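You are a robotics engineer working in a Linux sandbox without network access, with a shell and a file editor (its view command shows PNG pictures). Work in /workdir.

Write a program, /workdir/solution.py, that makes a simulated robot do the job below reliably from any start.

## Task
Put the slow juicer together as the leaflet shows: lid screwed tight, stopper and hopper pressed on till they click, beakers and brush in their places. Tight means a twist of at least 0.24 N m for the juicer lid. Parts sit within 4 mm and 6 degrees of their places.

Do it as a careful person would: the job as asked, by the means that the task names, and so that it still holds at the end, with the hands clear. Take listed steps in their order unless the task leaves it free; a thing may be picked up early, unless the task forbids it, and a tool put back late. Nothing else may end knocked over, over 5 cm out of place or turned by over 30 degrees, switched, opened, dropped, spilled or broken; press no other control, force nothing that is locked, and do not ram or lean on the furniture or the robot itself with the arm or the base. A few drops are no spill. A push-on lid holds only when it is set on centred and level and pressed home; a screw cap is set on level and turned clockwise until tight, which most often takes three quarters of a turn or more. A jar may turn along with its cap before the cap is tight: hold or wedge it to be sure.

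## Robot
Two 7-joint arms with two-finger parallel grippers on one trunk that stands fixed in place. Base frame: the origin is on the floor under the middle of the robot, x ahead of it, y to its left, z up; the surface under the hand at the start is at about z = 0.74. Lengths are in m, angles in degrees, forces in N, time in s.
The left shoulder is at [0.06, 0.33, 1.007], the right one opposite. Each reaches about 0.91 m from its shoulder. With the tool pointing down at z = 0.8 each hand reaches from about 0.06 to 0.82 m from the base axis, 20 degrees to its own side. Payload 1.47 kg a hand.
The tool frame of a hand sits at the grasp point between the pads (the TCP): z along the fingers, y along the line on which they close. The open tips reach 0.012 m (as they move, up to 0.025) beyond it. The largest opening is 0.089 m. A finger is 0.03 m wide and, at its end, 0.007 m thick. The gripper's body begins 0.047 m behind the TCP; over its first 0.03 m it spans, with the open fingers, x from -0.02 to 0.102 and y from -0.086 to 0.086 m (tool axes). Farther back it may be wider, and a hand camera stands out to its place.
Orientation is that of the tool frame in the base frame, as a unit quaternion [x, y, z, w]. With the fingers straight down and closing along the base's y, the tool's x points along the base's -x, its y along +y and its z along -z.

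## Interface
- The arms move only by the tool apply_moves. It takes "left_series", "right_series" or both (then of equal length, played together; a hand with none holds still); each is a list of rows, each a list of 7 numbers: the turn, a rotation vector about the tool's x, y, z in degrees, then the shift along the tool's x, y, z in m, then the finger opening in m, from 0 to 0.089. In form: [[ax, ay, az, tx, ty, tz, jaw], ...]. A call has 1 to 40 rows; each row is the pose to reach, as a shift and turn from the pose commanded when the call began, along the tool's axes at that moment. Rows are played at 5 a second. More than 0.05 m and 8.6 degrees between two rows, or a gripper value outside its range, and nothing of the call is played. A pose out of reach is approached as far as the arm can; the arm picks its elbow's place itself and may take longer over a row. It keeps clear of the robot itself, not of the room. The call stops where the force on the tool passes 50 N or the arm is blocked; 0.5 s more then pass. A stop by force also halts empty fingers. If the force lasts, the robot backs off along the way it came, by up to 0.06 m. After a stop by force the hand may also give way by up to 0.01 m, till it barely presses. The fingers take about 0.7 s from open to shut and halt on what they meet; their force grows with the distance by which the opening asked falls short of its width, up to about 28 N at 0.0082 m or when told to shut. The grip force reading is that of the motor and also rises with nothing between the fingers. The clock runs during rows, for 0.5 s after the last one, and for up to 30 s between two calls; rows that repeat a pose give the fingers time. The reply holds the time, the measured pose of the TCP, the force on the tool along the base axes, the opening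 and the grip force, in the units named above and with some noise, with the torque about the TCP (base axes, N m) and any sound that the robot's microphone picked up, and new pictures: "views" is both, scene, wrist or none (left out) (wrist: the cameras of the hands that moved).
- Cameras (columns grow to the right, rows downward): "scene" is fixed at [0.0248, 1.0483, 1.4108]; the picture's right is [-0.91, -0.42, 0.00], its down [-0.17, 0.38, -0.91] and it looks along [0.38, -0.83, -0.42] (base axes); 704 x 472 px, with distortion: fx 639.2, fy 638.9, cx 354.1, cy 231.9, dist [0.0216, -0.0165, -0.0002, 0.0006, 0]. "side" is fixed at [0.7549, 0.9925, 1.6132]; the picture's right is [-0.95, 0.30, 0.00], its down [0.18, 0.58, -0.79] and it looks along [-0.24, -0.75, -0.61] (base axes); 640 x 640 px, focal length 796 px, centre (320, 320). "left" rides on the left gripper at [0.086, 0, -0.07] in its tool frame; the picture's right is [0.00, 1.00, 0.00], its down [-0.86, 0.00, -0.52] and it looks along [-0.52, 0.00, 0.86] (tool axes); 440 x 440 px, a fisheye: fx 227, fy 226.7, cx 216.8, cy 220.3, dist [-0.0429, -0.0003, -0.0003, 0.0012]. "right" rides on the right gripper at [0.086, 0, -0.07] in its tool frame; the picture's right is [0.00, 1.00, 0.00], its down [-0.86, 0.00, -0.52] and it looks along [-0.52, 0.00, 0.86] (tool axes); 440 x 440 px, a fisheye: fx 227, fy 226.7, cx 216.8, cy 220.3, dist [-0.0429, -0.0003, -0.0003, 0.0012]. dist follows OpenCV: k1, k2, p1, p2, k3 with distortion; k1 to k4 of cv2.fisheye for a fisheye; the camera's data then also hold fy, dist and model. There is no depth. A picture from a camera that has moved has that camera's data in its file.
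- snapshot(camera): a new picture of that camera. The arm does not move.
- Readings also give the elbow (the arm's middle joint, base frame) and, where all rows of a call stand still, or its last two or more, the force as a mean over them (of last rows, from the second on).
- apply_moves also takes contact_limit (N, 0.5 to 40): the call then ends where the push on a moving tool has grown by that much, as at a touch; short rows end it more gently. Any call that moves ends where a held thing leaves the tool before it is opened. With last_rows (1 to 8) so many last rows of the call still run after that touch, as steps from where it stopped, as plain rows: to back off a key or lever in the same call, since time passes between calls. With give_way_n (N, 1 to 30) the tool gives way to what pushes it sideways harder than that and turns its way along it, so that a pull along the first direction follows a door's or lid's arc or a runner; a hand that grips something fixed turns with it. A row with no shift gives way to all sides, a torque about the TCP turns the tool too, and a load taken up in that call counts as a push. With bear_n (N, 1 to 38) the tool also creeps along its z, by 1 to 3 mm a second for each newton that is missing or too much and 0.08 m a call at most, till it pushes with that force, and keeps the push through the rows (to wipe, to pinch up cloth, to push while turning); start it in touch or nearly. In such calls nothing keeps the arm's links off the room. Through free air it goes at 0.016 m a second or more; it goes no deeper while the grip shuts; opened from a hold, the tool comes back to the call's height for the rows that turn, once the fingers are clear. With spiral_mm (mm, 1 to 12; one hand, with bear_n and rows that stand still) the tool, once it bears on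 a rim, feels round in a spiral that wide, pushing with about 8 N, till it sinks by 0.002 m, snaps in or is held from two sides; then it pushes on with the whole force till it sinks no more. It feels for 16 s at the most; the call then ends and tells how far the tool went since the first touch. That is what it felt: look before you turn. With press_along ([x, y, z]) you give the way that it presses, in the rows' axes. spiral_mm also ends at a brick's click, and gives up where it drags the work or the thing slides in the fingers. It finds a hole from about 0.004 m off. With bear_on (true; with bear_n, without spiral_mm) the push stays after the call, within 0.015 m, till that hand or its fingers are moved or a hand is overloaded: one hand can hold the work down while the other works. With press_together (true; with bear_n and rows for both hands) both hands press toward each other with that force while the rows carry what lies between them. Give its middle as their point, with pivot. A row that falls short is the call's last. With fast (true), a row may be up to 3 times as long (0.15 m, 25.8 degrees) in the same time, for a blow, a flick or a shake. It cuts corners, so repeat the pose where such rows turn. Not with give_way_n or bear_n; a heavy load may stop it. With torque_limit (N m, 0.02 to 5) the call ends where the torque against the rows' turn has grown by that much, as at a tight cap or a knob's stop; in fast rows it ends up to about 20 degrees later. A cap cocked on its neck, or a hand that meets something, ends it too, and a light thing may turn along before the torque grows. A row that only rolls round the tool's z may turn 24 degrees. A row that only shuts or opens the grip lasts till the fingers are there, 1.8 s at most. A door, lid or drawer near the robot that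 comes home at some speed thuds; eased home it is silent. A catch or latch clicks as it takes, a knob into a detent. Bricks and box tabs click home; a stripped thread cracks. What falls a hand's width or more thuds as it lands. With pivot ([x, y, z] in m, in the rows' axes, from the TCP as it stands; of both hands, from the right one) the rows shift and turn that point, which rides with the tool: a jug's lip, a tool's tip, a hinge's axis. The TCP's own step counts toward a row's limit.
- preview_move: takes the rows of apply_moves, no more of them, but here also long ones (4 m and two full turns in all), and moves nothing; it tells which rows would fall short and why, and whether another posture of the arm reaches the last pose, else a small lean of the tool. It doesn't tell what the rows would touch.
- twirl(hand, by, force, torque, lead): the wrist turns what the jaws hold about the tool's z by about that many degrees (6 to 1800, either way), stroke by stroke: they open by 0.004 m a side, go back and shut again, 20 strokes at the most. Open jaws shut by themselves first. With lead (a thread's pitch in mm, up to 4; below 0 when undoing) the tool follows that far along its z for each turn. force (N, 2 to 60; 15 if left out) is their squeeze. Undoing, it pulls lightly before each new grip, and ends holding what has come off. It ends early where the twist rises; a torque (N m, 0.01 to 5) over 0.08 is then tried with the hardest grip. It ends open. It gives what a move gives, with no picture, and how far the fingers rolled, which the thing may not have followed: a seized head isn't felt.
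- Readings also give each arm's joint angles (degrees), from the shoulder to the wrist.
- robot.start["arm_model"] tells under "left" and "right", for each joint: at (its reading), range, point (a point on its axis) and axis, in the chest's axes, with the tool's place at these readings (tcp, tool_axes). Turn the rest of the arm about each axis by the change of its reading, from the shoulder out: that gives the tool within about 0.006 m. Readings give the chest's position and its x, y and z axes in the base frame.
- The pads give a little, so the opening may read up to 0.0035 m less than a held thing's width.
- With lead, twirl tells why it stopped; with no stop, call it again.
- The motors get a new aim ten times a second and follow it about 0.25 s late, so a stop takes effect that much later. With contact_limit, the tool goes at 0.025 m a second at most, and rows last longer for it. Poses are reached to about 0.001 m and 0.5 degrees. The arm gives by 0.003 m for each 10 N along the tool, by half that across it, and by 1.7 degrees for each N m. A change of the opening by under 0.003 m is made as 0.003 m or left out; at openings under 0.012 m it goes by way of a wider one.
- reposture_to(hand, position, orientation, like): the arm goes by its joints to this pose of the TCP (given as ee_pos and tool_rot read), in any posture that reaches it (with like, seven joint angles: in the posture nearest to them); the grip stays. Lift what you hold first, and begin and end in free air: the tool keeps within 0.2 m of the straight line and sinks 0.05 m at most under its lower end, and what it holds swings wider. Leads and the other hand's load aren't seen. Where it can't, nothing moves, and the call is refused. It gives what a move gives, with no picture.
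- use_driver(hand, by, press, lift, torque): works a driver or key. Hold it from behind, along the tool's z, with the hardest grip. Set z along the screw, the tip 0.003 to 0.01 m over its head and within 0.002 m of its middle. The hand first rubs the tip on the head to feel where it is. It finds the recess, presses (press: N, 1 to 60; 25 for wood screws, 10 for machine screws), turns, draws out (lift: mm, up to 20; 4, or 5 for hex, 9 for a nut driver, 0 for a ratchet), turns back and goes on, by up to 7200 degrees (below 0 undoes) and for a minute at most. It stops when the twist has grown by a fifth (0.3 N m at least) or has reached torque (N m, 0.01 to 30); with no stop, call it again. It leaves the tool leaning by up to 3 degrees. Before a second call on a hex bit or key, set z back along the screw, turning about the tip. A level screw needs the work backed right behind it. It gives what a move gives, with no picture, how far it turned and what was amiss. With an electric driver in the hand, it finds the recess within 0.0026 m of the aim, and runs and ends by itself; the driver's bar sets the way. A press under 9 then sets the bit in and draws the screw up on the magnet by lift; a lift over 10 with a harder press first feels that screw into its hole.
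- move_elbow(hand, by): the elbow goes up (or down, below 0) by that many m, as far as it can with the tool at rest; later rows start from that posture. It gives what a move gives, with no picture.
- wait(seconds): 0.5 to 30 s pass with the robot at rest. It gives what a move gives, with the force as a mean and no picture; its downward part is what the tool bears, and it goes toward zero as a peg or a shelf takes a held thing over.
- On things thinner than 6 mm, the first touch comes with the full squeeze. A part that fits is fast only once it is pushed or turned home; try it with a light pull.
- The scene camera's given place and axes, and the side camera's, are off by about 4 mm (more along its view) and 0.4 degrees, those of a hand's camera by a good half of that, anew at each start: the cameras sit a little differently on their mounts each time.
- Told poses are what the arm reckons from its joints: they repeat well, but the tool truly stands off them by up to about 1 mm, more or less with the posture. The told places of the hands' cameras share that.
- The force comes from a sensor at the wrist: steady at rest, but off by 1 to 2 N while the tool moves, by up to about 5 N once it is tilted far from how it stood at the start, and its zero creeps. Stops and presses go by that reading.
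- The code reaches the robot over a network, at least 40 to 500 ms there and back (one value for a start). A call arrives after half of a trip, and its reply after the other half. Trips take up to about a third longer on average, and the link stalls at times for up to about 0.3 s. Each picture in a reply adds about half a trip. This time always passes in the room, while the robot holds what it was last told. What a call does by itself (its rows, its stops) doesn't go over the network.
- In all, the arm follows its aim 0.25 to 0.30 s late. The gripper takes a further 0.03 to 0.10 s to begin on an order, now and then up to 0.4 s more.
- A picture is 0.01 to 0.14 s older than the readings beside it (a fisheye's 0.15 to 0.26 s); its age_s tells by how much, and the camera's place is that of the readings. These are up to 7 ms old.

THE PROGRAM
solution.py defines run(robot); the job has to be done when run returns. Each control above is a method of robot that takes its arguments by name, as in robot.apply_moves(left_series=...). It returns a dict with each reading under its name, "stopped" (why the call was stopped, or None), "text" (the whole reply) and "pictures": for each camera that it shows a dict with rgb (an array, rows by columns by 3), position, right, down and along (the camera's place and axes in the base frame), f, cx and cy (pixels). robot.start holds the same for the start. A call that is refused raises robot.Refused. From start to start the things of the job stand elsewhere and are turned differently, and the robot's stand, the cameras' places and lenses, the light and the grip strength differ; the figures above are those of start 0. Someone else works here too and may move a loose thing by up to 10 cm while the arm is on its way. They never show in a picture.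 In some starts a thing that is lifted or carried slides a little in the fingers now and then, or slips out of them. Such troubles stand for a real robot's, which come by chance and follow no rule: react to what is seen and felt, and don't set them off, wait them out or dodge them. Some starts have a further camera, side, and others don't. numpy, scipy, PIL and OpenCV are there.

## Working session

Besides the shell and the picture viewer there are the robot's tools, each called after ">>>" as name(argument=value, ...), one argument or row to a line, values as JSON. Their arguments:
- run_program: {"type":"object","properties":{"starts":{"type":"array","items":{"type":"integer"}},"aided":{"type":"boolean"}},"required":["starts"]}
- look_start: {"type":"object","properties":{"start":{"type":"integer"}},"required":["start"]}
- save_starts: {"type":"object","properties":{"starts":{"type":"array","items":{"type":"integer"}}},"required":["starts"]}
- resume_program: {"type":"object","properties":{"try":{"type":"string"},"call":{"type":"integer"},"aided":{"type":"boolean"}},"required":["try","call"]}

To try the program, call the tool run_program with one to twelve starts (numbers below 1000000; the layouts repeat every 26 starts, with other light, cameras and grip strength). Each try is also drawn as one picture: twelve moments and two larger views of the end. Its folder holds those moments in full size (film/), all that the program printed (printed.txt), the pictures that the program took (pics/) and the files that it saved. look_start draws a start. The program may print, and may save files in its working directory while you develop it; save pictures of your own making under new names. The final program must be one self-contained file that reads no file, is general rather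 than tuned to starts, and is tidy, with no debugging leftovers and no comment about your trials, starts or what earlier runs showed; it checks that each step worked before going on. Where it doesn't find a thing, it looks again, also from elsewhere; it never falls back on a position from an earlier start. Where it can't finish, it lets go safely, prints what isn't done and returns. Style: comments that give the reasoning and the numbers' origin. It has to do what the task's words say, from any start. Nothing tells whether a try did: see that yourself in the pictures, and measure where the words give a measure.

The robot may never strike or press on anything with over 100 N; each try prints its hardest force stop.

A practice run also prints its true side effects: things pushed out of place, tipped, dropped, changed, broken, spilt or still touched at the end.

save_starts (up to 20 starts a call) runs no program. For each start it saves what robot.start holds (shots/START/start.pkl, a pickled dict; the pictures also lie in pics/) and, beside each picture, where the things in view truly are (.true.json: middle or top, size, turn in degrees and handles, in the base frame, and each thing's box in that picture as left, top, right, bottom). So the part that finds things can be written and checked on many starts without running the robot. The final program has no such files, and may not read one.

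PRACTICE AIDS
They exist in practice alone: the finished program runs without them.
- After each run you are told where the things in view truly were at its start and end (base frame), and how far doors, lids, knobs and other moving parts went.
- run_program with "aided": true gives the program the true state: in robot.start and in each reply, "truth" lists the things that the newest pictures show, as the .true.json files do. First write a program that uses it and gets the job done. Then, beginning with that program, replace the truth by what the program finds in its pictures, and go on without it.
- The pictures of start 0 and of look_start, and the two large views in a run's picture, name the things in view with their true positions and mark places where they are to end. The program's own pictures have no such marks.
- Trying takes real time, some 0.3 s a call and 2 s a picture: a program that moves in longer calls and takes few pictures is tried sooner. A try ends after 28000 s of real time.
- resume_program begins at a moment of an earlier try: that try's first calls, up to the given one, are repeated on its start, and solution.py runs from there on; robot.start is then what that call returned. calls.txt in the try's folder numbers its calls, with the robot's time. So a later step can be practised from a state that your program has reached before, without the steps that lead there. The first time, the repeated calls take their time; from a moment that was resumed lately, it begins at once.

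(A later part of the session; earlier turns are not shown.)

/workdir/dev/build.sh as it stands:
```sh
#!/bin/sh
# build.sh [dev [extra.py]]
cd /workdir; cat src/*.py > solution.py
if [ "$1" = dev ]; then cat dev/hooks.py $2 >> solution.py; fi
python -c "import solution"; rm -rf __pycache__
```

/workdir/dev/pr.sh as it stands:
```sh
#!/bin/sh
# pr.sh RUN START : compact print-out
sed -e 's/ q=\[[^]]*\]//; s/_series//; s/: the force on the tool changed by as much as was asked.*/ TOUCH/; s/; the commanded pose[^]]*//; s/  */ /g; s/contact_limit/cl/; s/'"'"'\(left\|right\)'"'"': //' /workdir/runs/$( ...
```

```bash
cd /workdir && cat src/65_plans.py dev/hooks.py dev/drop.py; cat dev/ev2.py
```

```text
# ---------------------------------------------------------------------------
# Choosing an arm, a grip and a posture
# ---------------------------------------------------------------------------

BACK = 0.045                              # this far back along its fingers a hand is off any part
LOW = 0.035                               # how high a part is carried over the bare table
PULLS = np.vstack([far * SPINS[:, :3, 0] for far in (0.07, 0.16)])     # out of a tight spot
SET_DOWN = 5 * MM                         # a part put aside may drop so far, to spare the fingertips

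Option = namedtuple("Option", "cost arm index q grip", defaults=[None])


def visits(tools, jaw, rise=0.0):
    """For each tool pose a hand's way: down from aloft, in along its fingers, and straight up."""
    back = tools @ shift(z=-BACK)
    return np.stack([aloft(back, hand_balls(jaw)), back, tools, shift(z=rise) @ tools], 1)


def rise_from(part, T):
    """How far a part has to go straight up from T; on the juicer, first out of what it is in."""
    return LOW + part.free * (part.solid.lowest(T) > TABLE + 8 * MM)


def spin_costs(part):
    """What it costs to put a part on its seat turned by each of AROUND from the leaflet's way.

    The bowl's lug fits one way only. The others would fit any way; the brush can be turned later.
    """
    off = np.abs(wrap(AROUND, part.period or 1))
    return {BOWL: np.where(off, np.inf, 0), WIPER: np.where(off, 4, 0), BRUSH: off / 60}.get(part, 0 * off)


def aside_costs(part, place):
    """The same for a place on the table, where no spout or bristle may point down."""
    return np.where(part.solid.lowest(place @ SPINS) > TABLE - 1.5 * MM, 0, np.inf)


class Planner:
    def __init__(self, world, arms):
        self.world, self.arms = world, arms
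        self.random = np.random.default_rng(0)
        # So that tries at a step differ: the postures begun in, and chance added to all costs.
        self.tried, self.whim = [], 0.0

    def hand_cost(self, part, paths, jaw, last_jaw):
        """How tight these ways past a part are for the hand; infinite where it has no room."""
        palm = self.world.hand_gap(paths[:, 2], PALM_BALLS).clip(None, 0.02)
        fingers = np.where(palm > 3 * MM, AMPLE, 0)
        for k in range(paths.shape[1] - 1, 0, -1):
            live = fingers > 0
            poses = np.linspace(paths[live, k - 1], paths[live, k], 4, axis=1)
            balls = hand_balls(last_jaw if k == paths.shape[1] - 1 else jaw)
            fingers[live] = np.minimum(fingers[live], self.world.hand_gap(poses, balls, part).min(1))
        return np.where(fingers > 0.3 * MM,
                        2 * (1 - fingers.clip(None, 0.01) / 0.01) + 2 * (1 - palm / 0.02), np.inf)

    def grip_visits(self, part, grip, T, tools):
        paths = visits(tools, grip.open, rise_from(part, T))
        return paths, self.hand_cost(part, paths, grip.open, grip.width)

    def touch_visits(self, part, touches):
        paths = visits(self.world.at[part] @ touches.tools, touches.jaw)
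        return paths, self.hand_cost(part, paths, touches.jaw, touches.jaw) + touches.rank

    def reach(self, arm, paths, cost, other=None):
        q, cost = arm.reach(paths, cost, other)
        repeats = sum(norm(q - before) < 0.3 for by, before in self.tried if by is arm)
        return q, cost + 2 * repeats + self.whim * self.random.random(len(cost))

    def options(self, paths, cost, arms, other=None):
        """The paths that one of these arms can follow, best first."""
        found = []
        for arm in arms:
            q, costs = self.reach(arm, paths, cost, other)
            costs += 0.1 * norm(q - arm.q)
            found += [Option(costs[k], arm, k, q[k]) for k in np.flatnonzero(np.isfinite(costs))]
        return sorted(found, key=lambda option: option.cost)

    def access(self, part, T):
        """For each arm and grip, the postures and costs of its tool poses on a part at T."""
        found = {}
        for order, grip in enumerate(part.grips):
            paths, cost = self.grip_visits(part, grip, T, T @ grip.tools)
            for arm in self.arms:
                found[arm, grip] = self.reach(arm, paths, cost + grip.rank / 2 + 1.5 * order)
        return found

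    def link(self, here, there, spin_cost):
        """The best Option with which a part can be taken in one place and let go in another."""
        found, sides = [], len(AROUND)
        for (arm, grip), (q0, cost0) in here.items():
            # A grip arrives in the same style, from any side at the cost of that spin.
            (q1, cost1), each = there[arm, grip], np.arange(len(q0))[:, None]
            onward = each // sides * sides + (each + np.arange(sides)) % sides
            swing = norm(q1[onward] - q0[:, None])          # over half a turn, rows go the wrong way
            cost = cost0 + 0.1 * norm(q0 - arm.q) + np.min(
                cost1[onward] + spin_cost + 0.3 * swing + 4 * (swing > 2.8), 1)
            found.append(Option(cost.min(), arm, cost.argmin(), q0[cost.argmin()], grip))
        return min(found, key=lambda option: option.cost)

    def first_move(self, part):
        """How to take a part, and where to set it down for a new grip if no one grip will do."""
        world = self.world
        places = [world.at[part], *world.places_aside(part)]

        @cache
        def access(k, rise):
            return self.access(part, shift(z=rise) @ (world.seat(part) if k is None else places[k]))

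        @cache
        def move(a, b):
            if b is None:
                return self.link(access(a, 0), access(b, part.proud + part.drop), spin_costs(part))
            return self.link(access(a, 0), access(b, SET_DOWN), aside_costs(part, places[b]))

        ways = [(0.0, [0])]
        for _ in range(3):
            cost, way = min([(cost + move(way[-1], None).cost, way) for cost, way in ways] + [(np.inf, [])])
            if cost < np.inf:
                return (move(0, way[1]), places[way[1]]) if way[1:] else (move(0, None), None)
            ways = [(cost + move(way[-1], k).cost, way + [k]) for cost, way in ways
                    for k in range(1, len(places)) if move(way[-1], k).cost < np.inf]
        return None, None

    def pull_cost(self, part, pull):
        """How hard a part would be to take after a level shift; infinite if that is blocked."""
        world, T = self.world, self.world.at[part]
        swept = carry(T, part.solid.points) + 5 * MM * UP + np.linspace(0, pull, 10)[:, None]

        def meets(*without):
            gaps = world.gaps(swept, 0, *without).min(1)
            return gaps.min() < min(gaps[0], 3 * MM) - 2 * MM

        if meets(*(set(world.at) - world.fitted)):    # loose parts would only be pushed along
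            return np.inf
        easiest = min(cost.min() for _, cost in self.access(part, pose(pull) @ T).values())
        return min(easiest, 14) + 10 * meets(part) + 20 * norm((middle_of(part, T) + pull)[:2] - (0.45, 0))

    def rakes(self, part, count=30000):
        """Ways, drawn by lot, for shut fingertips to come down behind a part and draw it clear."""
        T, lot, tips = self.world.at[part], self.random, finger_balls(0)
        low, middle, tips = part.solid.lowest(T), middle_of(part, T), tips[tips[:, 2] > 0.01]
        cost = np.array([self.pull_cost(part, pull) for pull in PULLS])
        k = lot.choice(np.flatnonzero(cost <= cost.min() + 12), count)
        behind, beside, up, side, lean, spin = lot.uniform(
            (0, -4 * MM, 2 * MM, 0, 0, 0),
            (part.solid.size + 0.03, 4 * MM, middle[2] - low + 5 * MM, 360, 60, 360), (count, 6)).T
        tools = np.tile(np.eye(4), (count, 1, 1))
        tools[:, :3, :3] = Rotation.from_euler("ZYZ", np.c_[side, lean, spin], degrees=True).as_matrix()
        tools[:, :3, 3] = middle - behind[:, None] * unit(PULLS[k]) + beside[:, None] * unit(np.cross(UP, PULLS[k]))
        tools = tools @ POINT_DOWN @ shift(z=-tip_depth(0))
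        tools[:, 2, 3] += low + up - underside(tools, tips)
        # Within a short way it has to be the tips that meet the part.
        ahead = carry(tools, tips[:, :3]) + 0.014 * unit(PULLS[k])[:, None]
        meet = np.flatnonzero(part.solid.distance(carry(inverse(T), ahead)).min(1) < 0)
        live = meet[self.world.hand_gap(tools[meet], hand_balls(0)) > 1 * MM][:600]
        ends = tools[live]
        ends[:, :3, 3] += PULLS[k[live]]
        paths = np.hstack([visits(tools[live], 0)[:, :3], visits(ends, 0)[:, 2::-1]])
        return paths, self.hand_cost(part, paths, 0, 0) + (cost[k] + lean / 30 + 100 * (up + abs(beside)))[live]

    def low_ways(self, start, goal, balls):
        """Ways between two tool poses, each as low as is clear, and their costs.

        A part that slips takes least harm from a short fall on the bare table, far from its edge.
        """
        share = np.linspace(0, 1, 22)
        straight = np.array([between(start, goal, s) for s in share])
        across = np.outer(np.sin(np.pi * share), [*np.cross(UP, (goal - start)[:3, 3]), 0, 0, 0])
        ways = np.array([small(bulge * across) @ straight for bulge in (0, 0.2, -0.2, 0.45, -0.45)])
        if abs(yaw := yaw_of(goal @ inverse(start))) > 120:       # the wrist may need the long way round
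            others = small(twist(about_z=-np.sign(yaw) * 360 * share)) @ ways
            others[..., 3] = ways[..., 3]
            ways = np.vstack([ways, others])
        gone = np.cumsum(norm(np.diff(ways[..., :2, 3], axis=1, prepend=ways[:, :1, :2, 3])), 1)
        ramps = 2 * np.abs(gone[:, None] - gone[..., None])
        at_start, at_goal = self.world.hand_gap(np.array([start, goal]), balls) - 3 * MM
        need = np.minimum(at_start + 0.2 * gone, at_goal + 0.2 * (gone[:, -1:] - gone)).clip(None, 0.025)
        depth = ways[..., 2, 3] - underside(ways, balls)
        least = np.full(depth.shape, TABLE + LOW)
        least[:, [0, -1]] = underside(np.array([start, goal]), balls)
        height, tight = np.zeros(depth.shape), np.zeros(depth.shape, bool)
        for _ in range(30):
            before, height = height, np.max(least[:, None] - ramps, 2)
            ways[..., 2, 3], risen = height + depth, height > before
            if not risen.any():
                break
            tight[risen] = self.world.hand_gap(ways[risen], balls) < need[risen]
            least[tight] = height[tight] + 0.012
        risk = 0.05 + height - TABLE + 3 * np.maximum(0, 0.3 - ways[..., 0, 3])
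        return ways, np.where(tight.any(1), np.inf, 30 * risk.mean(1) * gone[:, -1])

    def carriage(self, arm, paths, cost, choices):
        """The path to go on with after a carry, and the low way to its beginning, if there is one."""
        found, balls = [], arm.balls()
        turns = np.array([apart(arm.aim, path[0])[1] for path in paths])
        for k in sorted(choices, key=lambda k: cost[k] + turns[k] / 90):
            ways, risk = self.low_ways(arm.aim, paths[k, 0], balls)
            onward = np.hstack([ways, np.tile(paths[k], (len(ways), 1, 1, 1))])
            strain = arm.follow(np.tile(arm.q, (len(ways), 1)), onward)
            j = np.argmin(risk + strain)
            if risk[j] + strain[j] < np.inf:
                found.append((cost[k] + turns[k] / 90 + risk[j] + strain[j], k, [*ways[j], paths[k, 0]]))
                if strain[j] < 1 or len(found) == 4:
                    break
        return min(found)[1:] if found else (None, None)

    def begin(self, options, jaw):
        """Travel to the best option that has a clear way to it, with the other arm at rest."""
        for _, arm, index, q, _ in options[:8]:
            self.tried.append((arm, q))
            arm.other.rest()
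            if jaw != arm.jaw:
                arm.rise()
                arm.set_jaw(jaw)
            if arm.travel(q):
                return arm, index
        raise Setback("no hand can get there")


# ===== DEV HOOKS =====
import pickle, sys, time, traceback
np.set_printoptions(precision=1, suppress=True, linewidth=200)
TRUE_NAME = {'base': 'juicer base'}
ALL = {p.name: p for p in (BASE,) + STEPS}
LOG = []
STATE = {'truth': None, 'n': 0, 'pic': 0, 't': 0, 'job': None}
OFFS = {'juicing bowl': (-0.0015, 0.0095), 'cleaning brush': (0, 0.0035), 'auger': (0.0005, 0.00085)}
def true_of(part, truth=None):
    for t in (truth or STATE['truth'] or []):
        if t['name'] == TRUE_NAME.get(part.name, part.name): return t
def centre_of(part, T):
    return carry(T, np.array([*OFFS.get(part.name, (0, 0)), part.solid.height / 2]))[0]
def true_pose(part, t):
    T = turn('z', t['yaw'])
    if part is BRUSH and t['tilt'] > 45: T = T @ turn('x', -90) @ turn('z', 90)
    T[:3, 3] = t['centre'] - centre_of(part, T)
    return T
def descr(part, T):
    c = centre_of(part, T); t = true_of(part)
    s = f"c={c*1e3} yaw={yaw_of(T):.1f} tilt={tilt_of(T):.1f}"
    if t: s += f" | err={(c-t['centre'])*1e3} tyaw={t['yaw']} ttilt={t['tilt']}"
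    return s
class Spy:
    def __init__(s, r): s.r = r; s.start = r.start; s.Refused = r.Refused
    def __getattr__(s, name):
        def call(**kw):
            try: rep = getattr(s.r, name)(**kw); STATE['n'] += 1
            except s.Refused as e:
                print('REFUSED', name, e, {k: np.round(v, 3).tolist() if isinstance(v, list) else v for k, v in kw.items()}); raise
            STATE['t'] = rep.get('time', STATE['t'])
            if name == 'snapshot':
                STATE['truth'] = rep.get('truth'); return rep
            side = kw.get('hand') or ('left' if 'left_series' in kw else 'right' if 'right_series' in kw else STATE.get('side', 'left')); STATE['side'] = side
            extra = [l for l in rep['text'].split('\n') if l and not l.startswith(('time', 'left_', 'right_', 'chest', 'pictures')) and 'joints allow' not in l]
            opts = {k: (len(v) if k.endswith('series') else v) for k, v in kw.items() if k not in ('hand', 'position', 'orientation', 'like', 'press_along', 'seconds')}
            print(f"    #{STATE['n']} t={rep['time']:.1f} {name[:5]} {side[0]} p={np.array(rep[side+'_ee_pos'])*1e3} F={rep[side+'_wrist_force']} M={rep[side+'_torque']} w={rep[side+'_width']*1e3:.1f} q={np.round(rep[side+'_joint angles']).astype(int).tolist()} {opts} {extra or ''}")
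            return rep
        return call
def wrap_method(cls, name, after):
    f = getattr(cls, name)
    def g(self, *a, **k):
        t = time.process_time(); r = f(self, *a, **k); after(self, r, time.process_time() - t, *a); return r
    setattr(cls, name, g)
def _look(arm, view, dt, *a):
    w = arm.world
    LOG.append(dict(n=STATE['n'], side=arm.side, tool=arm.T, jaw=arm.width, mount=arm.mount, truth=STATE['truth'], at={p.name: T for p, T in w.at.items()},
                    held=arm.held and arm.held.name, hold=arm.hold, fitted=[p.name for p in w.fitted], fastened=[p.name for p in w.fastened], grip=arm.held and arm.held.grips.index(arm.grip), lost={p.name: T for p, T in w.lost.items()}, wall=w.wall, leaflet=w.leaflet,
                    mounts={a.side: a.mount for a in (arm, arm.other)}, jaws={a.side: a.jaw for a in (arm, arm.other)}, cam={k: v for k, v in view.picture.items() if k != 'rgb'}))
def brief(p, r): return f"{p.name} s={r.score:.2f} n={r.count} {'' if r.sure else 'UNSURE '}{descr(p, r.T)}"
def wrap_fn(name, after):
    f = globals()[name]
    def g(*a, **k):
        r = f(*a, **k); after(r, sys._getframe(1 + (sys._getframe(1).f_code.co_name == 'measure')).f_code.co_name, *a); return r
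    globals()[name] = g
def install():
    work = Job.work
    def traced(job):
        try: work(job)
        except Exception: print(traceback.format_exc()); raise
    Job.work = traced
    wrap_method(Arm, 'look', _look)
    wrap_fn('sight_resting', lambda r, by, v, p, *a: print(f"  {by} {brief(p, r)}"))
    wrap_fn('sight_either', lambda r, by, v, p, T, *a: by != "examine" and print(f"  {by} {brief(p, r)} d={apart(T, r.T)[0]*1e3:.1f}"))
    wrap_method(Planner, 'first_move', lambda j, r, dt, p: print(f"PLAN {p.name} " + (f"cost={r[0].cost:.1f} {r[0].arm.side} grip={p.grips.index(r[0].grip)} pitch={180-tilt_of(r[0].grip.tools[r[0].index]):.0f}" + ('' if r[1] is None else f" RELAY {r[1][:2,3]*1e3} tilt={tilt_of(r[1]):.0f}") if r[0] else 'none') + f" {dt:.1f}s"))
    wrap_method(Planner, 'rakes', lambda j, r, dt, p: print(f"RAKE {p.name} {np.isfinite(r[1]).sum()}/{len(r[1])} {dt:.0f}s"))
    wrap_method(Planner, 'carriage', lambda j, r, dt, *a: r[1] is None and print("PLAN carriage none"))
    wrap_fn('in_place', lambda r, by, p, T, seat, slack: print(f"  in_place {p.name} {r} off={(middle_of(p, T) - middle_of(p, seat))*1e3} tilt={tilt_of(T):.1f} yaw={yaw_of(inverse(seat) @ T):.1f}"))
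    wrap_method(Search, 'examine', lambda j, r, dt, *a: r.merit and print(f"  search {sys._getframe(2).f_code.co_name} {brief(j.part, j.last[0])} own={j.last[1]:.2f} shade={j.last[2]:.2f} merit={r.merit:.2f}"))
    wrap_method(Search, 'closely', lambda j, r, dt, T: print(f"CLOSELY {j.part.name} from {descr(j.part, T)} merits={[round(float(f.merit), 2) for f in j.finds]} {dt:.0f}s"))
    wrap_method(Scout, 'make_sure', lambda j, r, dt, v, p, T: r is None and print(f"VAIN {p.name} {descr(p, T)}"))
    wrap_method(Scout, 'find_room', lambda j, r, dt, *a: print(f"ROOM wall={j.world.wall:.3f} leaflet={j.world.leaflet[:2,3]*1e3} {yaw_of(j.world.leaflet):.1f}"))
    wrap_method(Scout, 'hunt', lambda j, r, dt, p: print(f"HUNT {p.name} {descr(p, j.world.at[p])} {dt:.0f}s"))
def restore(job, l):
    w = job.world; w.at = {ALL[n]: T for n, T in l['at'].items()}; w.fitted = {ALL[n] for n in l['fitted']}; w.wall, w.leaflet = l['wall'], l['leaflet']
    STATE['n'] = l['n']; w.fastened = {ALL[n] for n in l['fastened']}; w.lost = {ALL[n]: T for n, T in l.get('lost', {}).items()}
    for a in job.arms:
        a.mount, a.jaw = l['mounts'][a.side], l['jaws'][a.side]
        if a.side == l['side'] and l['held']: a.held, a.hold = ALL[l['held']], l['hold']; a.grip = a.held.grips[l['grip']]
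    return job.arms[l['side'] == 'right']
RESUME = None
_run = run
def run(robot):
    install()
    try:
        spy = Spy(robot)
        if RESUME:
            l, st = pickle.loads(__import__('base64').b64decode(RESUME))
            spy.start = {**st, **robot.wait(seconds=0.5)}; job = Job(spy); arm = restore(job, l); STATE['n'] += 1
            job.scout.camera = View(robot.snapshot(camera=arm.side)['pictures'][arm.side], arm.mount, arm.T, hand_balls(OPEN)); go_on(job, arm)
        else:
            _run(spy)
    except Exception:
        print(traceback.format_exc())
    try: pickle.dump([robot.snapshot(camera=c).get('truth') for c in ('scene', 'right')], open('end.pkl', 'wb'))
    except Exception: pass
    pickle.dump(LOG, open('log.pkl', 'wb'))
    print('cpu', time.process_time()); print(' ' * 2600)

# practice only: let go of parts on their way, to try the recovery
RNG = np.random.default_rng(); DROPPED = set(); GIVEN_UP = set(); N_TRY = Counter()
_carriage = Planner.carriage
def carriage(self, arm, paths, cost, choices):
    k, way = _carriage(self, arm, paths, cost, choices)
    if way and arm.held not in DROPPED:
        DROPPED.add(arm.held)
        if RNG.random() < 0.6:
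            n = min(len(way), RNG.integers(3, len(way) + 6)); arm.move(*way[:n]); p = arm.held
            print(f"DROP {p.name} at {n} low={p.solid.lowest(arm.T @ arm.hold)*1e3-740:.0f} xy={middle_of(p, arm.T @ arm.hold)[:2]*1e3}")
            arm.robot.apply_moves(**{arm.side + '_series': [[0] * 6 + [min(OPEN, arm.width + 0.004)]] * 4})
            arm.play([arm.aim]); print('DROP failed'); raise Setback('still held')
    return k, way
Planner.carriage = carriage
_undone, _assemble = Job.undone, Job.assemble
def undone(self):
    def out(p): return p is not None and (p in GIVEN_UP or out(p.host))
    return [p for p in _undone(self) if not out(p)]
def assemble(self, part):
    N_TRY[part] += 1
    if N_TRY[part] > 8: GIVEN_UP.add(part); print('GIVEN UP', part.name, true_of(part) and [true_of(part)[k] for k in ('centre', 'tilt')]); return
    _assemble(self, part)
Job.undone, Job.assemble = undone, assemble
_finish = Job.finish
Job.finish = lambda self: None if GIVEN_UP else _finish(self)
# ev2.py RUN [START..] : very compact event stream
import sys,re,glob
short=lambda n:n.replace(' beaker','').split()[-1]
for d in sorted(glob.glob(f'/workdir/runs/{int(sys.argv[1]):03d}_start*'),key=lambda d:int(d.split('start')[1])):
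    if sys.argv[2:] and d.split('start')[1] not in sys.argv[2:]: continue
    o=[]; n=0
    for l in open(d+'/printed.txt'):
        if m:=re.match(r' +#(\d+)',l):
            n=m[1]
            if 'spiral_mm' in l: o.append(f'spiral#{n}')
            if re.search('force on the tool passed|blocked|overload|crack',l): o.append(f'!!{l.split("} ")[-1][:80]}#{n}')
        elif m:=re.match(r'DROP (.*) at \d+ low=(\d+) xy=\[ *(\S+) +(\S+)\]',l.replace(' ]',']')): o.append(f"\n  DROP#{n} {short(m[1])} h{m[2]} ({float(m[3]):.0f},{float(m[4]):.0f})")
        elif m:=re.match(r'HUNT (.*) c=\[([^]]*)\].* tilt=([\d.]+)( \| err=\[([^]]*)\].*ttilt=(\d+))?',l):
            o.append(f"found {short(m[1])}({','.join('%.0f'%float(x) for x in m[2].split())})t{float(m[3]):.0f}"+(f"/{m[6]} e{max(abs(float(x)) for x in m[5].split()):.0f}" if m[4] else ''))
        elif l.startswith('Setback'):
            if not('slipped' in l and o and 'DROP' in o[-1]): o.append(f'#{n}['+re.sub('the |juicer |juicing |spout |food |cleaning |foam | beaker| frame| cone| out of the fingers|hand can get at ','',l[9:].strip())[:50]+']')
        elif m:=re.match(r'PLAN (.*) cost=.* (\w)\w+ grip=(\d) pitch=(\d+)(.*RELAY.*tilt=(\d+))?',l):
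            if m[5] or m[3]!='0': o.append(f"{m[2]}g{m[3]}p{m[4]}"+(f">t{m[6]}" if m[5] else ''))
        elif l.startswith('VAIN'): o.append(f'vain#{n}'+(' e%.0f'%max(abs(float(x)) for x in re.search(r'err=\[([^]]*)',l)[1].split()) if 'err=' in l else ''))
        elif l.startswith('RAKE'): o.append(f"RAKE#{n}:{l.split()[-2].split('/')[0]}")
        elif l.startswith('PLAN carriage'): o.append('joint')
        elif re.match(r'GIVEN|Not done|The juicer|Trace|\w*Error|REFUSED|DROP',l): o.append(l.strip()[:70])
    print('==',d.split('/')[-1],' '.join(o))
```

```bash
cd /workdir && cat dev/resume.py dev/go1.py dev/go.py dev/seg.sh; cat dev/at.py | head -30
```

```text
# resume.py RUN.START CALL extra.py : dev build that goes on from the look with that call number; extra.py defines go_on(job, arm)
import sys,glob,pickle,base64,os
run,st=map(int,sys.argv[1].split('.')); L=pickle.load(open(f'/workdir/runs/{run:03d}_start{st}/log.pkl','rb'))
l=[l for l in L if l['n']==int(sys.argv[2])][0]; l.setdefault('fastened',[n for n in l['fitted'] if n[-3:] in ('per','lid')]); l.setdefault('grip',0)
st=pickle.load(open(f"/workdir/shots/{st if os.path.exists(f'/workdir/shots/{st}') else st%26}/start.pkl",'rb')); st={k:st[k] for k in ('arm_model','chest position','chest axes')}
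os.system(f'/workdir/dev/build.sh dev {sys.argv[3]}')
open('/workdir/solution.py','a').write(f"\nRESUME = {base64.b64encode(pickle.dumps((l,st)))!r}\n")


def go_on(job, arm):
    job.scout.survey = lambda: None
    parts, undone = [p for p in STEPS if p in job.world.lost or p is arm.held][-1:], job.undone
    job.undone = lambda: [p for p in undone() if p in parts]; job.finish = lambda: None
    job.run()

def go_on(job, arm):
    job.scout.survey = lambda: None
    job.run()
#!/bin/sh
# seg.sh RUN START FROM TO
/workdir/dev/pr.sh $1 $2 | awk -v a=$3 -v b=$4 '/^ #/{n=substr($1,2)+0} n>=a && n<=b' | grep -vE ' review |search|in_place' | sed 's/ t=[0-9.]*//; s/ tyaw=[-0-9.]*//; s/the \(left\|right\) tool went since the first touch/went/; s/stopped in row \([0-9]*\) ([a-z]* hand)/stop\1/' | cut -c1-${5:-210}
# at.py RUN.START#CALL ... : the looks at (or just after) these calls
exec(open('/workdir/dev/show.py').read())
ims=[]
for a in sys.argv[1:]:
    run,n=a.rstrip('r').split('#'); L=load(run); l=[l for l in L if l['n']>=int(n) and l['file']][0]
    im=draw(view_of(l),scene_of(l),[] if a[-1]=='r' else None,k=1.2,mask=False); cv2.putText(im,f"{run}#{l['n']}",(4,16),0,0.6,(0,255,0)); ims.append(im)
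sheet(ims,min(3,len(ims)))
```

```bash
cd /workdir && cat src/30_parts.py
```

```text
# ---------------------------------------------------------------------------
# The juicer. Shapes (mm) and colours were measured in close pictures, places
# follow the leaflet. A part's frame is at the middle of its foot, z up; the
# base's and the bowl's x runs from JUICE to PULP.
# ---------------------------------------------------------------------------

AROUND = np.arange(0, 360, 15)            # sides from which a part may be taken
SPINS = np.array([turn("z", side) for side in AROUND])


class Grip:
    """Where the pads take a part (mm), and all the tool poses that do so.

    The pads close along y on the point (0, out, height), with their tips `bite` beyond it.
    A part too wide for the jaws is taken by its wall, which may lean. The tool may pitch
    about the closing line, as this leaves the pads flat on the part; the first pitch is best.
    Height and bite may be given for each pitch.
    """

    def __init__(self, width, height, bite, pitches=(0, 15, 30, 45), out=0, lean=0, spare=20):
        self.width, self.open = width * MM, min(OPEN, (width + spare) * MM)
        self.pivot = shift(z=tip_depth(self.width) - 10 * MM)        # what a part swings about
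        self.by_wall = out > 0
        styles = [(rank, shift(0, out * MM, z * MM) @ turn("x", -lean) @ turn("z", flip)
                   @ turn("y", sign * pitch) @ POINT_DOWN @ shift(z=deep * MM - tip_depth(self.width)))
                  for rank, (pitch, z, deep) in enumerate(np.broadcast(pitches, height, bite))
                  for sign in ((1, -1) if pitch else (1,)) for flip in ((0, 180) if out else (0,))]
        self.rank = np.repeat([rank for rank, _ in styles], len(AROUND))
        self.tools = np.vstack([SPINS @ tool for _, tool in styles])


class Part:
    """One part of the juicer.

    colour: brightness, red over green and blue over green, as logs of the ratio to the table's.
    grips: the usual one, then one for when it has fallen over, with the pads off the table.
    host, place: what it fits on, and where in that part's frame (mm). Heights over that place
    (mm): free, where it is clear of everything; meets, where it first has to fit; proud, where
    it rests until it is fastened; drop, where the fingers run out of room and let go.
    period: the turn after which it looks the same, 0 if it is round.
    tilts: those at which it can rest on the table, the likeliest first.
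    """

    def __init__(self, name, colour, pieces, grips=(), host=None, place=(0, 0, 0),
                 free=0, meets=0, proud=0, drop=0, period=0, tilts=(0,)):
        self.name, self.colour, self.grips, self.period = name, np.array(colour), grips, period
        self.host, self.place = host, pose(np.array(place) * MM)
        self.free, self.meets, self.proud, self.drop = np.array([free, meets, proud, drop]) * MM
        self.solid = Solid(*pieces)
        self.body = Solid(*(p for p in pieces if isinstance(p, Coil)
                            or isinstance(p, Lathe) and not p.at.any()))       # less lugs and ribs
        self.spots = self.body.points[::len(self.body.points) // 40 + 1]
        self.rests = [self.body.resting(tilt) if tilt else standing(0, 0) for tilt in tilts]
        # At the table a hand can turn a part over by 100 degrees; from there it topples by itself.
        self.lays = self.rests[:2] + [self.body.resting(80)] * (180 in tilts and tilts[1] < 70)


BEAKER_RING = [(31, 9, 0), (34, 9, 0), (34, 17.6), (31, 17.6)]
BASE = Part("base", (-1.1, 0.98, 0), [
    Block((-139.6, 139.6), (-77, 77), (0, 10)),
    Lathe([(0, 9), (56.9, 10.6), (53.8, 95.6), (54.5, 104), (29.8, 104, 0), (29.8, 109.2),
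           (5, 109.2, 0), (5, 149), (0, 151)]),
    Lathe(BEAKER_RING, (96, 0)), Lathe(BEAKER_RING, (-96, 0)),
    Lathe([(8.9, 10, 0), (12.7, 10.6), (12.7, 40), (8.9, 40)], (56, -60.3)),
    Block((-17.3, 17.3), (46.5, 72), (10, 109)),
    Block((-17, -8), (57.5, 73), (109, 134)), Block((8, 17), (57.5, 73), (109, 134))],
    period=360)
BEAKER = [Lathe([(0, 0), (28.5, 0), (29, 70), (26, 70), (26, 3, 0), (0, 3)])]
BEAKER_GRIPS = [Grip(58, 52, 10), Grip(58, (40, 35, 30, 25), 10, (60, 90, 120, 135))]
JUICE = Part("juice beaker", (0, 0.01, -0.03), BEAKER, BEAKER_GRIPS,
             BASE, (-96, 0, 12), free=26, meets=6, tilts=(0, 90, 180))
PULP = Part("pulp beaker", (-0.65, -0.5, -0.5), BEAKER, BEAKER_GRIPS,
            BASE, (96, 0, 12), free=26, meets=6, tilts=(0, 90, 180))
SIEVE = Part("foam sieve", (-0.15, 0, 0.03), [
    Lathe([(0, 0), (21, 0), (24.5, 17, 0), (29.5, 17.5), (29.5, 27), (21.8, 27), (21.8, 17),
           (18, 2, 0), (0, 2)])],
    [Grip(59, 22, 6), Grip(59, (22, 6.5, 2.5), (9, 9, 16), (70, 120, 142))],
    JUICE, (0, 0, 52), free=38, meets=18, drop=4, tilts=(0, 64, 180))
BOWL = Part("juicing bowl", (-0.35, -0.05, 0.05), [
    Lathe([(6, 0, 0), (52, 0), (52, 12), (52, 62), (49, 62), (49, 12.5), (6, 12.5)]),
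    Block((-86, -50), (-10.7, 10.7), (8, 21)), Block((50, 81.2), (-13.5, 13.5), (11, 25.6)),
    Block((-6.1, 6.1), (50, 70.7), (14.5, 27.5)),
    Lathe([(0, 21), (3.8, 21), (3.8, 31), (0, 31)], (-74.4, 0))],
    [Grip(5, 50, (12, 12, 8, 3), out=49.5)],
    BASE, (0, 0, 105), free=66, meets=46, period=360, tilts=(0, 90))
STOPPER = Part("spout stopper", (-0.35, 0.25, 0.45), [
    Lathe([(0, 0), (8.8, 0), (8.8, 14, 0), (10.3, 17, 0), (10.3, 21), (5, 22, 0), (0, 22)])],
    [Grip(21, 18, 11), Grip(20, (7, 11, 11, 11, 12), (-5.5, 1, 6, 1, -4), (45, 65, 85, 105, 141))],
    BOWL, (-74.4, 0, 21.5), free=30, meets=10, proud=1.5, tilts=(0, 85, 180))
WIPER = Part("wiper frame", (-0.4, 0.55, -0.47), [
    Lathe([(40, 0), (46.5, 0), (46.5, 8), (40, 8)]), Lathe([(42, 47), (48, 47), (48, 61), (42, 61)]),
    *[Block((42, 46.5), (-4.5, 4.5), (8, 47), yaw) for yaw in (45, 135, 225, 315)]],
    [Grip(8, 54, 9, out=44), Grip(8, 4, 9, (135, 150), out=43)],
    BOWL, (0, 0, 12.5), free=70, meets=50, drop=6, period=90, tilts=(0, 88, 180))
STRAINER = Part("strainer cone", (-0.75, 0, 0.01), [
    Lathe([(6, 0, 0), (26.5, 0), (39, 56, 0), (40.7, 56), (40.7, 71), (37, 71), (37, 56),
           (23.5, 3), (6, 3, 0)])],
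    [Grip(81, 64, 6, (0, 6, 20, 35, 60)), Grip(63, 10, 6, (90, 120, 135))],
    BASE, (0, 0, 117.5), free=80, meets=34, drop=6, tilts=(0, 76, 180))
AUGER = Part("auger", (-0.8, 0.31, -0.31), [
    Lathe([(0, 0), (18.9, 0), (18.1, 14, 0), (17.3, 54.5, 0), (15.7, 59.5, 0), (11, 65.5, 0),
           (10.5, 84), (0, 84)]),
    Coil((16, 9.8), (27.2, 54.3), 2.25, 3.7), Coil((10.5, 11.3), (22.2, 55.8), 2.25, 2.2)],
    [Grip(22, 76, (8, 6, 3, 0)), Grip(22, 80, 8, (60, 80))],
    BASE, (0, 0, 120.5), free=87, meets=30, period=360, tilts=(0, 78))
LID = Part("juicer lid", (-0.52, -0.01, 0.04), [
    Lathe([(52, 0, 0), (56.2, 0), (56.2, 14), (54, 14, 0), (53.2, 35.4, 0), (50.2, 40, 0),
           (20.7, 40, 0), (20.7, 95), (17.3, 95), (17.3, 37, 0), (50, 34, 0)])],
    [Grip(42, 78, 10), Grip(42, 72, 8, (60, 75, 90, 115)), Grip(6, 5, 7, (165, 145), out=54)],
    BOWL, (0, 0, 52.3), free=66, meets=12, proud=2, tilts=(0, 119))
HOPPER = Part("juicer hopper", (0.05, 0.02, -0.03), [
    Lathe([(21.5, 0), (25.5, 0), (25.5, 14, 0), (27, 16, 0), (45, 42), (42, 42), (24, 17),
           (17.5, 17), (17.5, 14, 0), (21.5, 14, 0)])],
    [Grip(4, 34, (8, 6, 4, 2), out=38, lean=35, spare=16), Grip(52, -2, 8, (120, 135, 142))],
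    LID, (0, 0, 80.7), free=34, meets=14, proud=1.5, tilts=(0, 65, 180))
PUSHER = Part("food pusher", (-1.1, 0, 0), [
    Lathe([(0, 0), (15.4, 0), (15.4, 47.5, 0), (21.5, 49.4), (11.9, 50.5, 0), (11.9, 82, 0),
           (14.1, 87, 0), (14.1, 93.1, 0), (10.7, 96, 0), (0, 96)])],
    [Grip(28, 89, 12), Grip(28, 80, (0, 3, 9), (45, 60, 90))],
    HOPPER, (0, 0, -28), free=86, meets=45, tilts=(0, 83, 100))
# The brush lies flat and has to stand, so the hand leans 45 degrees one way, then the other.
BRUSH = Part("cleaning brush", (-0.32, -0.35, 0.48), [
    Lathe([(0, 0), (6.9, 0), (7.8, 24, 0), (7.8, 61, 0), (6.6, 78, 0), (0, 78)]),
    Block((-6.6, 6.6), (-5.7, 2.4), (76, 112)), Block((-4.9, 4.9), (2.4, 13.6), (80, 110))],
    [Grip(16, 47, -7, (45, 55, 35)), Grip(16, 47, (5, 0), (90, 70))],
    BASE, (56, -60.3, 12), free=48, meets=30, period=360, tilts=(90,))
BRUSH_HEAD = Grip(20, 98, 0, (40, 25, 55), spare=16)

STEPS = (JUICE, PULP, SIEVE, BOWL, STOPPER, WIPER, STRAINER, AUGER, LID, HOPPER, PUSHER, BRUSH)

Touches = namedtuple("Touches", "tools rank jaw")


def fingertips(point, jaw, leans, spins, toe=0, sides=AROUND):
    """Tool poses that set the fingertips on a point (mm) turned round a part's axis.

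    A leaning tool touches with its lower edge, so it is set back by toe mm for each degree.
    """
    choices = list(product(sides, leans, spins))
    tools = [turn("z", side) @ pose(np.array(point) * MM) @ turn("y", lean)
             @ shift(x=-toe * MM * lean) @ turn("z", spin) @ POINT_DOWN
             @ shift(z=-tip_depth(jaw)) for side, lean, spin in choices]
    return Touches(np.array(tools), np.array([lean / 10 for _, lean, _ in choices]), jaw)


ON_STOPPER = fingertips((0, 0, 22), 0, (0, 15, 25), (90, 270), toe=0.28)
IN_HOPPER = fingertips((0, 0, 22), 0.03, (0, 10, 20), (0, 180), toe=0.35)     # the funnel centres them
ON_BOWL = fingertips((51.5, 0, 62), 0, (20, 30, 40), (0, 180), sides=range(-90, 91, 15))
```

```bash
cd /workdir && export OMP_NUM_THREADS=1 && dev/build.sh dev
```

```text
(no output)
```

>>> run_program(
  starts=[20,21,22,23,24,25],
  aided=true,
)

```text
start 20: the program ran to its end; ended at 888 s after 399 calls; force stops 0; side effects: none; picture: runs/026_start20/film.png
truly, at the start (base frame, m): juicer base middle [0.589, -0.015, 0.815], turned -90.0 degrees; juice beaker middle [0.754, 0.025, 0.775], turned -143.0 degrees; pulp beaker middle [0.403, -0.274, 0.775], turned -172.0 degrees; foam sieve middle [0.432, 0.192, 0.753], turned 122.0 degrees; juicing bowl middle [0.624, 0.25, 0.771], turned -84.0 degrees; wiper frame middle [0.339, -0.02, 0.77], turned 13.0 degrees; strainer cone middle [0.601, -0.242, 0.775], turned -109.0 degrees; auger middle [0.746, -0.162, 0.782], turned -75.0 degrees; food pusher middle [0.741, -0.281, 0.788], turned 167.0 degrees; cleaning brush middle [0.467, -0.074, 0.748], turned 13.0 degrees; spout stopper middle [0.767, -0.065, 0.751], turned -123.0 degrees; juicer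 lid middle [0.714, -0.419, 0.787], turned -143.0 degrees; juicer hopper middle [0.758, 0.197, 0.761], turned 92.0 degrees; feeder flower middle [0.485, 0.415, 0.746], turned -44.0 degrees; bee guard middle [0.555, 0.415, 0.748], turned 90.0 degrees; bee guard middle [0.625, 0.415, 0.748], turned 90.0 degrees
truly, at the end (base frame, m): juicer base middle [0.589, -0.015, 0.815], turned -90.0 degrees; juice beaker middle [0.589, 0.081, 0.787], turned -171.0 degrees; pulp beaker middle [0.59, -0.11, 0.787], turned -169.0 degrees; foam sieve middle [0.589, 0.081, 0.817], turned 105.0 degrees; juicing bowl middle [0.6, -0.012, 0.876], turned -89.0 degrees; wiper frame middle [0.589, -0.014, 0.888], turned 1.0 degrees; strainer cone middle [0.589, -0.015, 0.893], turned -109.0 degrees; auger middle [0.59, -0.016, 0.903], turned -72.0 degrees; food pusher middle [0.591, -0.014, 0.998], turned 170.0 degrees; cleaning brush middle [0.533, -0.072, 0.808], turned -89.0 degrees; spout stopper middle [0.59, 0.06, 0.878], turned -49.0 degrees; juicer lid middle [0.59, -0.014, 0.944], turned 72.0 degrees; juicer hopper middle [0.59, -0.014, 0.999], turned 95.0 degrees; feeder flower middle [0.485, 0.415, 0.746], turned -44.0 degrees; feeder flower middle [0.485, 0.485, 0.746], turned -67.0 degrees; bee guard middle [0.555, 0.415, 0.748], turned 90.0 degrees

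start 21: the program ran to its end; ended at 860 s after 384 calls; force stops 0; side effects: none; picture: runs/026_start21/film.png
truly, at the start (base frame, m): juicer base middle [0.587, -0.025, 0.815], turned -93.0 degrees; juice beaker middle [0.753, -0.037, 0.775], turned 28.0 degrees; pulp beaker middle [0.447, -0.222, 0.775], turned 60.0 degrees; foam sieve middle [0.332, 0.01, 0.753], turned 136.0 degrees; juicing bowl middle [0.504, 0.246, 0.771], turned 171.0 degrees; wiper frame middle [0.388, -0.382, 0.77], turned 71.0 degrees; strainer cone middle [0.567, -0.249, 0.775], turned -105.0 degrees; auger middle [0.729, -0.17, 0.782], turned 98.0 degrees; food pusher middle [0.743, -0.402, 0.788], turned 135.0 degrees; cleaning brush middle [0.468, -0.055, 0.748], turned 6.0 degrees; spout stopper middle [0.756, 0.151, 0.751], turned -126.0 degrees; juicer lid middle [0.624, -0.381, 0.787], turned 94.0 degrees; juicer hopper middle [0.703, 0.245, 0.761], turned 31.0 degrees
truly, at the end (base frame, m): juicer base middle [0.587, -0.025, 0.815], turned -93.0 degrees; juice beaker middle [0.591, 0.072, 0.787], turned -66.0 degrees; pulp beaker middle [0.583, -0.121, 0.787], turned 66.0 degrees; foam sieve middle [0.591, 0.072, 0.817], turned 131.0 degrees; juicing bowl middle [0.598, -0.023, 0.876], turned -92.0 degrees; wiper frame middle [0.588, -0.026, 0.888], turned 89.0 degrees; strainer cone middle [0.587, -0.025, 0.893], turned -79.0 degrees; auger middle [0.586, -0.025, 0.903], turned -176.0 degrees; food pusher middle [0.588, -0.024, 0.998], turned 132.0 degrees; cleaning brush middle [0.528, -0.078, 0.808], turned -94.0 degrees; spout stopper middle [0.59, 0.049, 0.878], turned -157.0 degrees; juicer lid middle [0.588, -0.025, 0.945],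 turned -70.0 degrees; juicer hopper middle [0.588, -0.025, 0.999], turned 27.0 degrees; feeder flower middle [0.485, 0.415, 0.746], turned -44.0 degrees; bee guard middle [0.555, 0.415, 0.748], turned 90.0 degrees; bee guard middle [0.625, 0.415, 0.748], turned 90.0 degrees

start 22: the program ran to its end; ended at 1410 s after 562 calls; force stops 0; side effects: none; picture: runs/026_start22/film.png
truly, at the start (base frame, m): juicer base middle [0.583, -0.115, 0.815], turned -89.0 degrees; juice beaker middle [0.337, -0.103, 0.775], turned -113.0 degrees; pulp beaker middle [0.731, -0.278, 0.775], turned -140.0 degrees; foam sieve middle [0.434, 0.16, 0.753], turned 92.0 degrees; juicing bowl middle [0.63, 0.154, 0.771], turned -94.0 degrees; wiper frame middle [0.321, -0.224, 0.77], turned -77.0 degrees; strainer cone middle [0.434, -0.448, 0.775], turned 153.0 degrees; auger middle [0.741, -0.105, 0.782], turned -36.0 degrees; food pusher middle [0.696, -0.394, 0.788], turned -135.0 degrees; cleaning brush middle [0.437, -0.101, 0.748], turned -2.0 degrees; spout stopper middle [0.758, 0.22, 0.751], turned 41.0 degrees; juicer lid middle [0.701, -0.527, 0.787], turned 72.0 degrees; juicer hopper middle [0.76, 0.085, 0.761], turned 90.0 degrees; feeder flower middle [0.485, 0.315, 0.746], turned -44.0 degrees; bee guard middle [0.555, 0.315, 0.748], turned 90.0 degrees; bee guard middle [0.625, 0.315, 0.748], turned 90.0 degrees
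truly, at the end (base frame, m): juicer base middle [0.583, -0.115, 0.815], turned -89.0 degrees; juice beaker middle [0.581, -0.02, 0.787], turned -106.0 degrees; pulp beaker middle [0.585, -0.21, 0.787], turned -138.0 degrees; foam sieve middle [0.581, -0.02, 0.817], turned 73.0 degrees; juicing bowl middle [0.594, -0.112, 0.876], turned -88.0 degrees; wiper frame middle [0.585, -0.114, 0.888], turned -88.0 degrees; strainer cone middle [0.584, -0.114, 0.893], turned 160.0 degrees; auger middle [0.585, -0.115, 0.903], turned -29.0 degrees; food pusher middle [0.585, -0.114, 0.998], turned -136.0 degrees; cleaning brush middle [0.528, -0.173, 0.808], turned -90.0 degrees; spout stopper middle [0.582, -0.04, 0.878], turned 15.0 degrees; juicer lid middle [0.585, -0.114, 0.944], turned -108.0 degrees; juicer hopper middle [0.585, -0.114, 0.999], turned 92.0 degrees; feeder flower middle [0.485, 0.315, 0.746], turned -44.0 degrees; feeder flower middle [0.485, 0.385, 0.746], turned -67.0 degrees; feeder flower middle [0.485, 0.455, 0.746], turned -90.0 degrees

start 23: the program ran to its end; ended at 813 s after 408 calls; force stops 0; side effects: none; picture: runs/026_start23/film.png
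truly, at the start (base frame, m): juicer base middle [0.59, -0.03, 0.815], turned -90.0 degrees; juice beaker middle [0.412, 0.285, 0.775], turned -13.0 degrees; pulp beaker middle [0.357, -0.07, 0.775], turned -151.0 degrees; foam sieve middle [0.379, 0.104, 0.753], turned -34.0 degrees; juicing bowl middle [0.585, 0.239, 0.771], turned -119.0 degrees; wiper frame middle [0.467, -0.385, 0.77], turned 156.0 degrees; strainer cone middle [0.621, -0.241, 0.775], turned -101.0 degrees; auger middle [0.732, -0.197, 0.782], turned 106.0 degrees; food pusher middle [0.439, -0.227, 0.788], turned 138.0 degrees; cleaning brush middle [0.455, -0.093, 0.748], turned 8.0 degrees; spout stopper middle [0.774, -0.104, 0.751], turned -142.0 degrees; juicer lid middle [0.637, -0.366, 0.787], turned -2.0 degrees; juicer hopper middle [0.75, 0.185, 0.761], turned 102.0 degrees
truly, at the end (base frame, m): juicer base middle [0.59, -0.03, 0.815], turned -90.0 degrees; juice beaker middle [0.589, 0.066, 0.787], turned -12.0 degrees; pulp beaker middle [0.59, -0.126, 0.787], turned -172.0 degrees; foam sieve middle [0.59, 0.065, 0.817], turned 23.0 degrees; juicing bowl middle [0.601, -0.027, 0.876], turned -90.0 degrees; wiper frame middle [0.59, -0.029, 0.888], turned -178.0 degrees; strainer cone middle [0.59, -0.029, 0.893], turned -102.0 degrees; auger middle [0.589, -0.028, 0.903], turned 114.0 degrees; food pusher middle [0.591, -0.029, 0.998], turned -117.0 degrees; cleaning brush middle [0.534, -0.087, 0.808], turned -91.0 degrees; spout stopper middle [0.591, 0.045, 0.878], turned -81.0 degrees; juicer lid middle [0.591, -0.029, 0.944], turned 173.0 degrees; juicer hopper middle [0.591, -0.029, 0.999], turned 108.0 degrees; feeder flower middle [0.485, 0.415, 0.746], turned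 -44.0 degrees; feeder flower middle [0.485, 0.485, 0.746], turned -67.0 degrees; bee guard middle [0.555, 0.415, 0.748], turned 90.0 degrees

start 24: the program ran to its end; ended at 975 s after 429 calls; force stops 0; side effects: none; picture: runs/026_start24/film.png
truly, at the start (base frame, m): juicer base middle [0.609, -0.047, 0.815], turned -88.0 degrees; juice beaker middle [0.522, 0.194, 0.775], turned 97.0 degrees; pulp beaker middle [0.41, -0.152, 0.775], turned 82.0 degrees; foam sieve middle [0.507, 0.285, 0.753], turned -48.0 degrees; juicing bowl middle [0.646, 0.242, 0.771], turned -89.0 degrees; wiper frame middle [0.477, -0.403, 0.77], turned 178.0 degrees; strainer cone middle [0.599, -0.327, 0.775], turned -104.0 degrees; auger middle [0.756, -0.16, 0.782], turned 38.0 degrees; food pusher middle [0.747, 0.023, 0.788], turned 69.0 degrees; cleaning brush middle [0.474, 0.042, 0.748], turned -15.0 degrees; spout stopper middle [0.435, -0.062, 0.751], turned -59.0 degrees; juicer lid middle [0.723, -0.305, 0.787], turned 91.0 degrees; juicer hopper middle [0.798, 0.314, 0.761], turned -166.0 degrees; feeder flower middle [0.485, 0.415, 0.746], turned -44.0 degrees; bee guard middle [0.555, 0.415, 0.748], turned 90.0 degrees; bee guard middle [0.625, 0.415, 0.748], turned 90.0 degrees
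truly, at the end (base frame, m): juicer base middle [0.609, -0.047, 0.815], turned -88.0 degrees; juice beaker middle [0.606, 0.048, 0.787], turned 101.0 degrees; pulp beaker middle [0.613, -0.143, 0.787], turned 50.0 degrees; foam sieve middle [0.606, 0.048, 0.817], turned -79.0 degrees; juicing bowl middle [0.62, -0.045, 0.876], turned -87.0 degrees; wiper frame middle [0.61, -0.048, 0.888], turned -176.0 degrees; strainer cone middle [0.609, -0.047, 0.893], turned -94.0 degrees; auger middle [0.61, -0.046, 0.903], turned 42.0 degrees; food pusher middle [0.611, -0.048, 0.998], turned 71.0 degrees; cleaning brush middle [0.554, -0.105, 0.808], turned -89.0 degrees; spout stopper middle [0.606, 0.027, 0.878], turned -24.0 degrees; juicer lid middle [0.61, -0.047, 0.944], turned -81.0 degrees; juicer hopper middle [0.61, -0.047, 0.999], turned -178.0 degrees; feeder flower middle [0.485, 0.415, 0.746], turned -44.0 degrees; feeder flower middle [0.485, 0.485, 0.746], turned -67.0 degrees; bee guard middle [0.555, 0.415, 0.748], turned 90.0 degrees

start 25: the program ran to its end; ended at 832 s after 402 calls; force stops 0; side effects: none; picture: runs/026_start25/film.png
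truly, at the start (base frame, m): juicer base middle [0.574, -0.05, 0.815], turned -90.0 degrees; juice beaker middle [0.494, 0.215, 0.775], turned 75.0 degrees; pulp beaker middle [0.743, -0.034, 0.775], turned -147.0 degrees; foam sieve middle [0.427, 0.307, 0.753], turned 176.0 degrees; juicing bowl middle [0.678, 0.319, 0.771], turned 178.0 degrees; wiper frame middle [0.329, -0.359, 0.77], turned -53.0 degrees; strainer cone middle [0.544, -0.263, 0.775], turned -91.0 degrees; auger middle [0.732, -0.17, 0.782], turned 153.0 degrees; food pusher middle [0.775, -0.3, 0.788], turned -123.0 degrees; cleaning brush middle [0.435, -0.084, 0.748], turned 30.0 degrees; spout stopper middle [0.561, 0.19, 0.751], turned 14.0 degrees; juicer lid middle [0.667, -0.435, 0.787], turned -130.0 degrees; juicer hopper middle [0.733, 0.118, 0.761], turned 74.0 degrees; feeder flower middle [0.485, 0.415, 0.746], turned -44.0 degrees; bee guard middle [0.555, 0.415, 0.748], turned 90.0 degrees; bee guard middle [0.625, 0.415, 0.748], turned 90.0 degrees
truly, at the end (base frame, m): juicer base middle [0.574, -0.05, 0.815], turned -90.0 degrees; juice beaker middle [0.573, 0.046, 0.787], turned 74.0 degrees; pulp beaker middle [0.574, -0.146, 0.787], turned -136.0 degrees; foam sieve middle [0.573, 0.046, 0.817], turned 130.0 degrees; juicing bowl middle [0.582, -0.049, 0.876], turned -88.0 degrees; wiper frame middle [0.574, -0.052, 0.888], turned -88.0 degrees; strainer cone middle [0.573, -0.051, 0.893], turned -91.0 degrees; auger middle [0.572, -0.05, 0.903], turned 172.0 degrees; food pusher middle [0.573, -0.05, 0.998], turned -120.0 degrees; cleaning brush middle [0.517, -0.105, 0.808], turned -90.0 degrees; spout stopper middle [0.571, 0.023, 0.878], turned 2.0 degrees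; juicer lid middle [0.573, -0.051, 0.945], turned 84.0 degrees; juicer hopper middle [0.573, -0.051, 0.999], turned 71.0 degrees; feeder flower middle [0.485, 0.415, 0.746], turned -44.0 degrees; feeder flower middle [0.485, 0.485, 0.746], turned -67.0 degrees; bee guard middle [0.555, 0.415, 0.748], turned 90.0 degrees
```

```bash
cd /workdir && python dev/ev2.py 26; grep -h '^cpu' runs/026_*/printed.txt
```

```text
== 026_start20 #56[pulp slipped] found pulp(446,-194,775)t0/0 e0 spiral#345 #346[brush does not go down] spiral#359 The juicer is put together.
== 026_start21 joint rg1p90>t90 found brush(366,-178,748)t90/90 e1 The juicer is put together.
== 026_start22 vain#55 e704 vain#87 e985 #87[lid is nowhere to be seen] spiral#259 vain#282 e457 vain#300 e698 #325[lid is nowhere to be seen] #375[lid is nowhere to be seen] found lid(702,-526,788)t0/0 e1 The juicer is put together.
== 026_start23 found juice(412,285,775)t0/0 e0 #109[sieve slipped] found sieve(454,63,754)t0/0 e1 The juicer is put together.
== 026_start24 #53[pulp is not where it was] found pulp(464,-163,775)t0/0 e1 #274[hopper slipped] found hopper(714,193,772)t65/65 e2 #299[hopper slipped] found hopper(754,180,761)t0/0 e1 The juicer is put together.
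== 026_start25 #197[auger slipped] found auger(713,-154,782)t0/0 e1 #216[auger is not where it was] found auger(746,-236,781)t0/0 e1 spiral#305 The juicer is put together.
cpu 100.180219203
cpu 112.770359444
cpu 508.677160113
cpu 145.339756597
cpu 138.122197544
cpu 147.591718576
```

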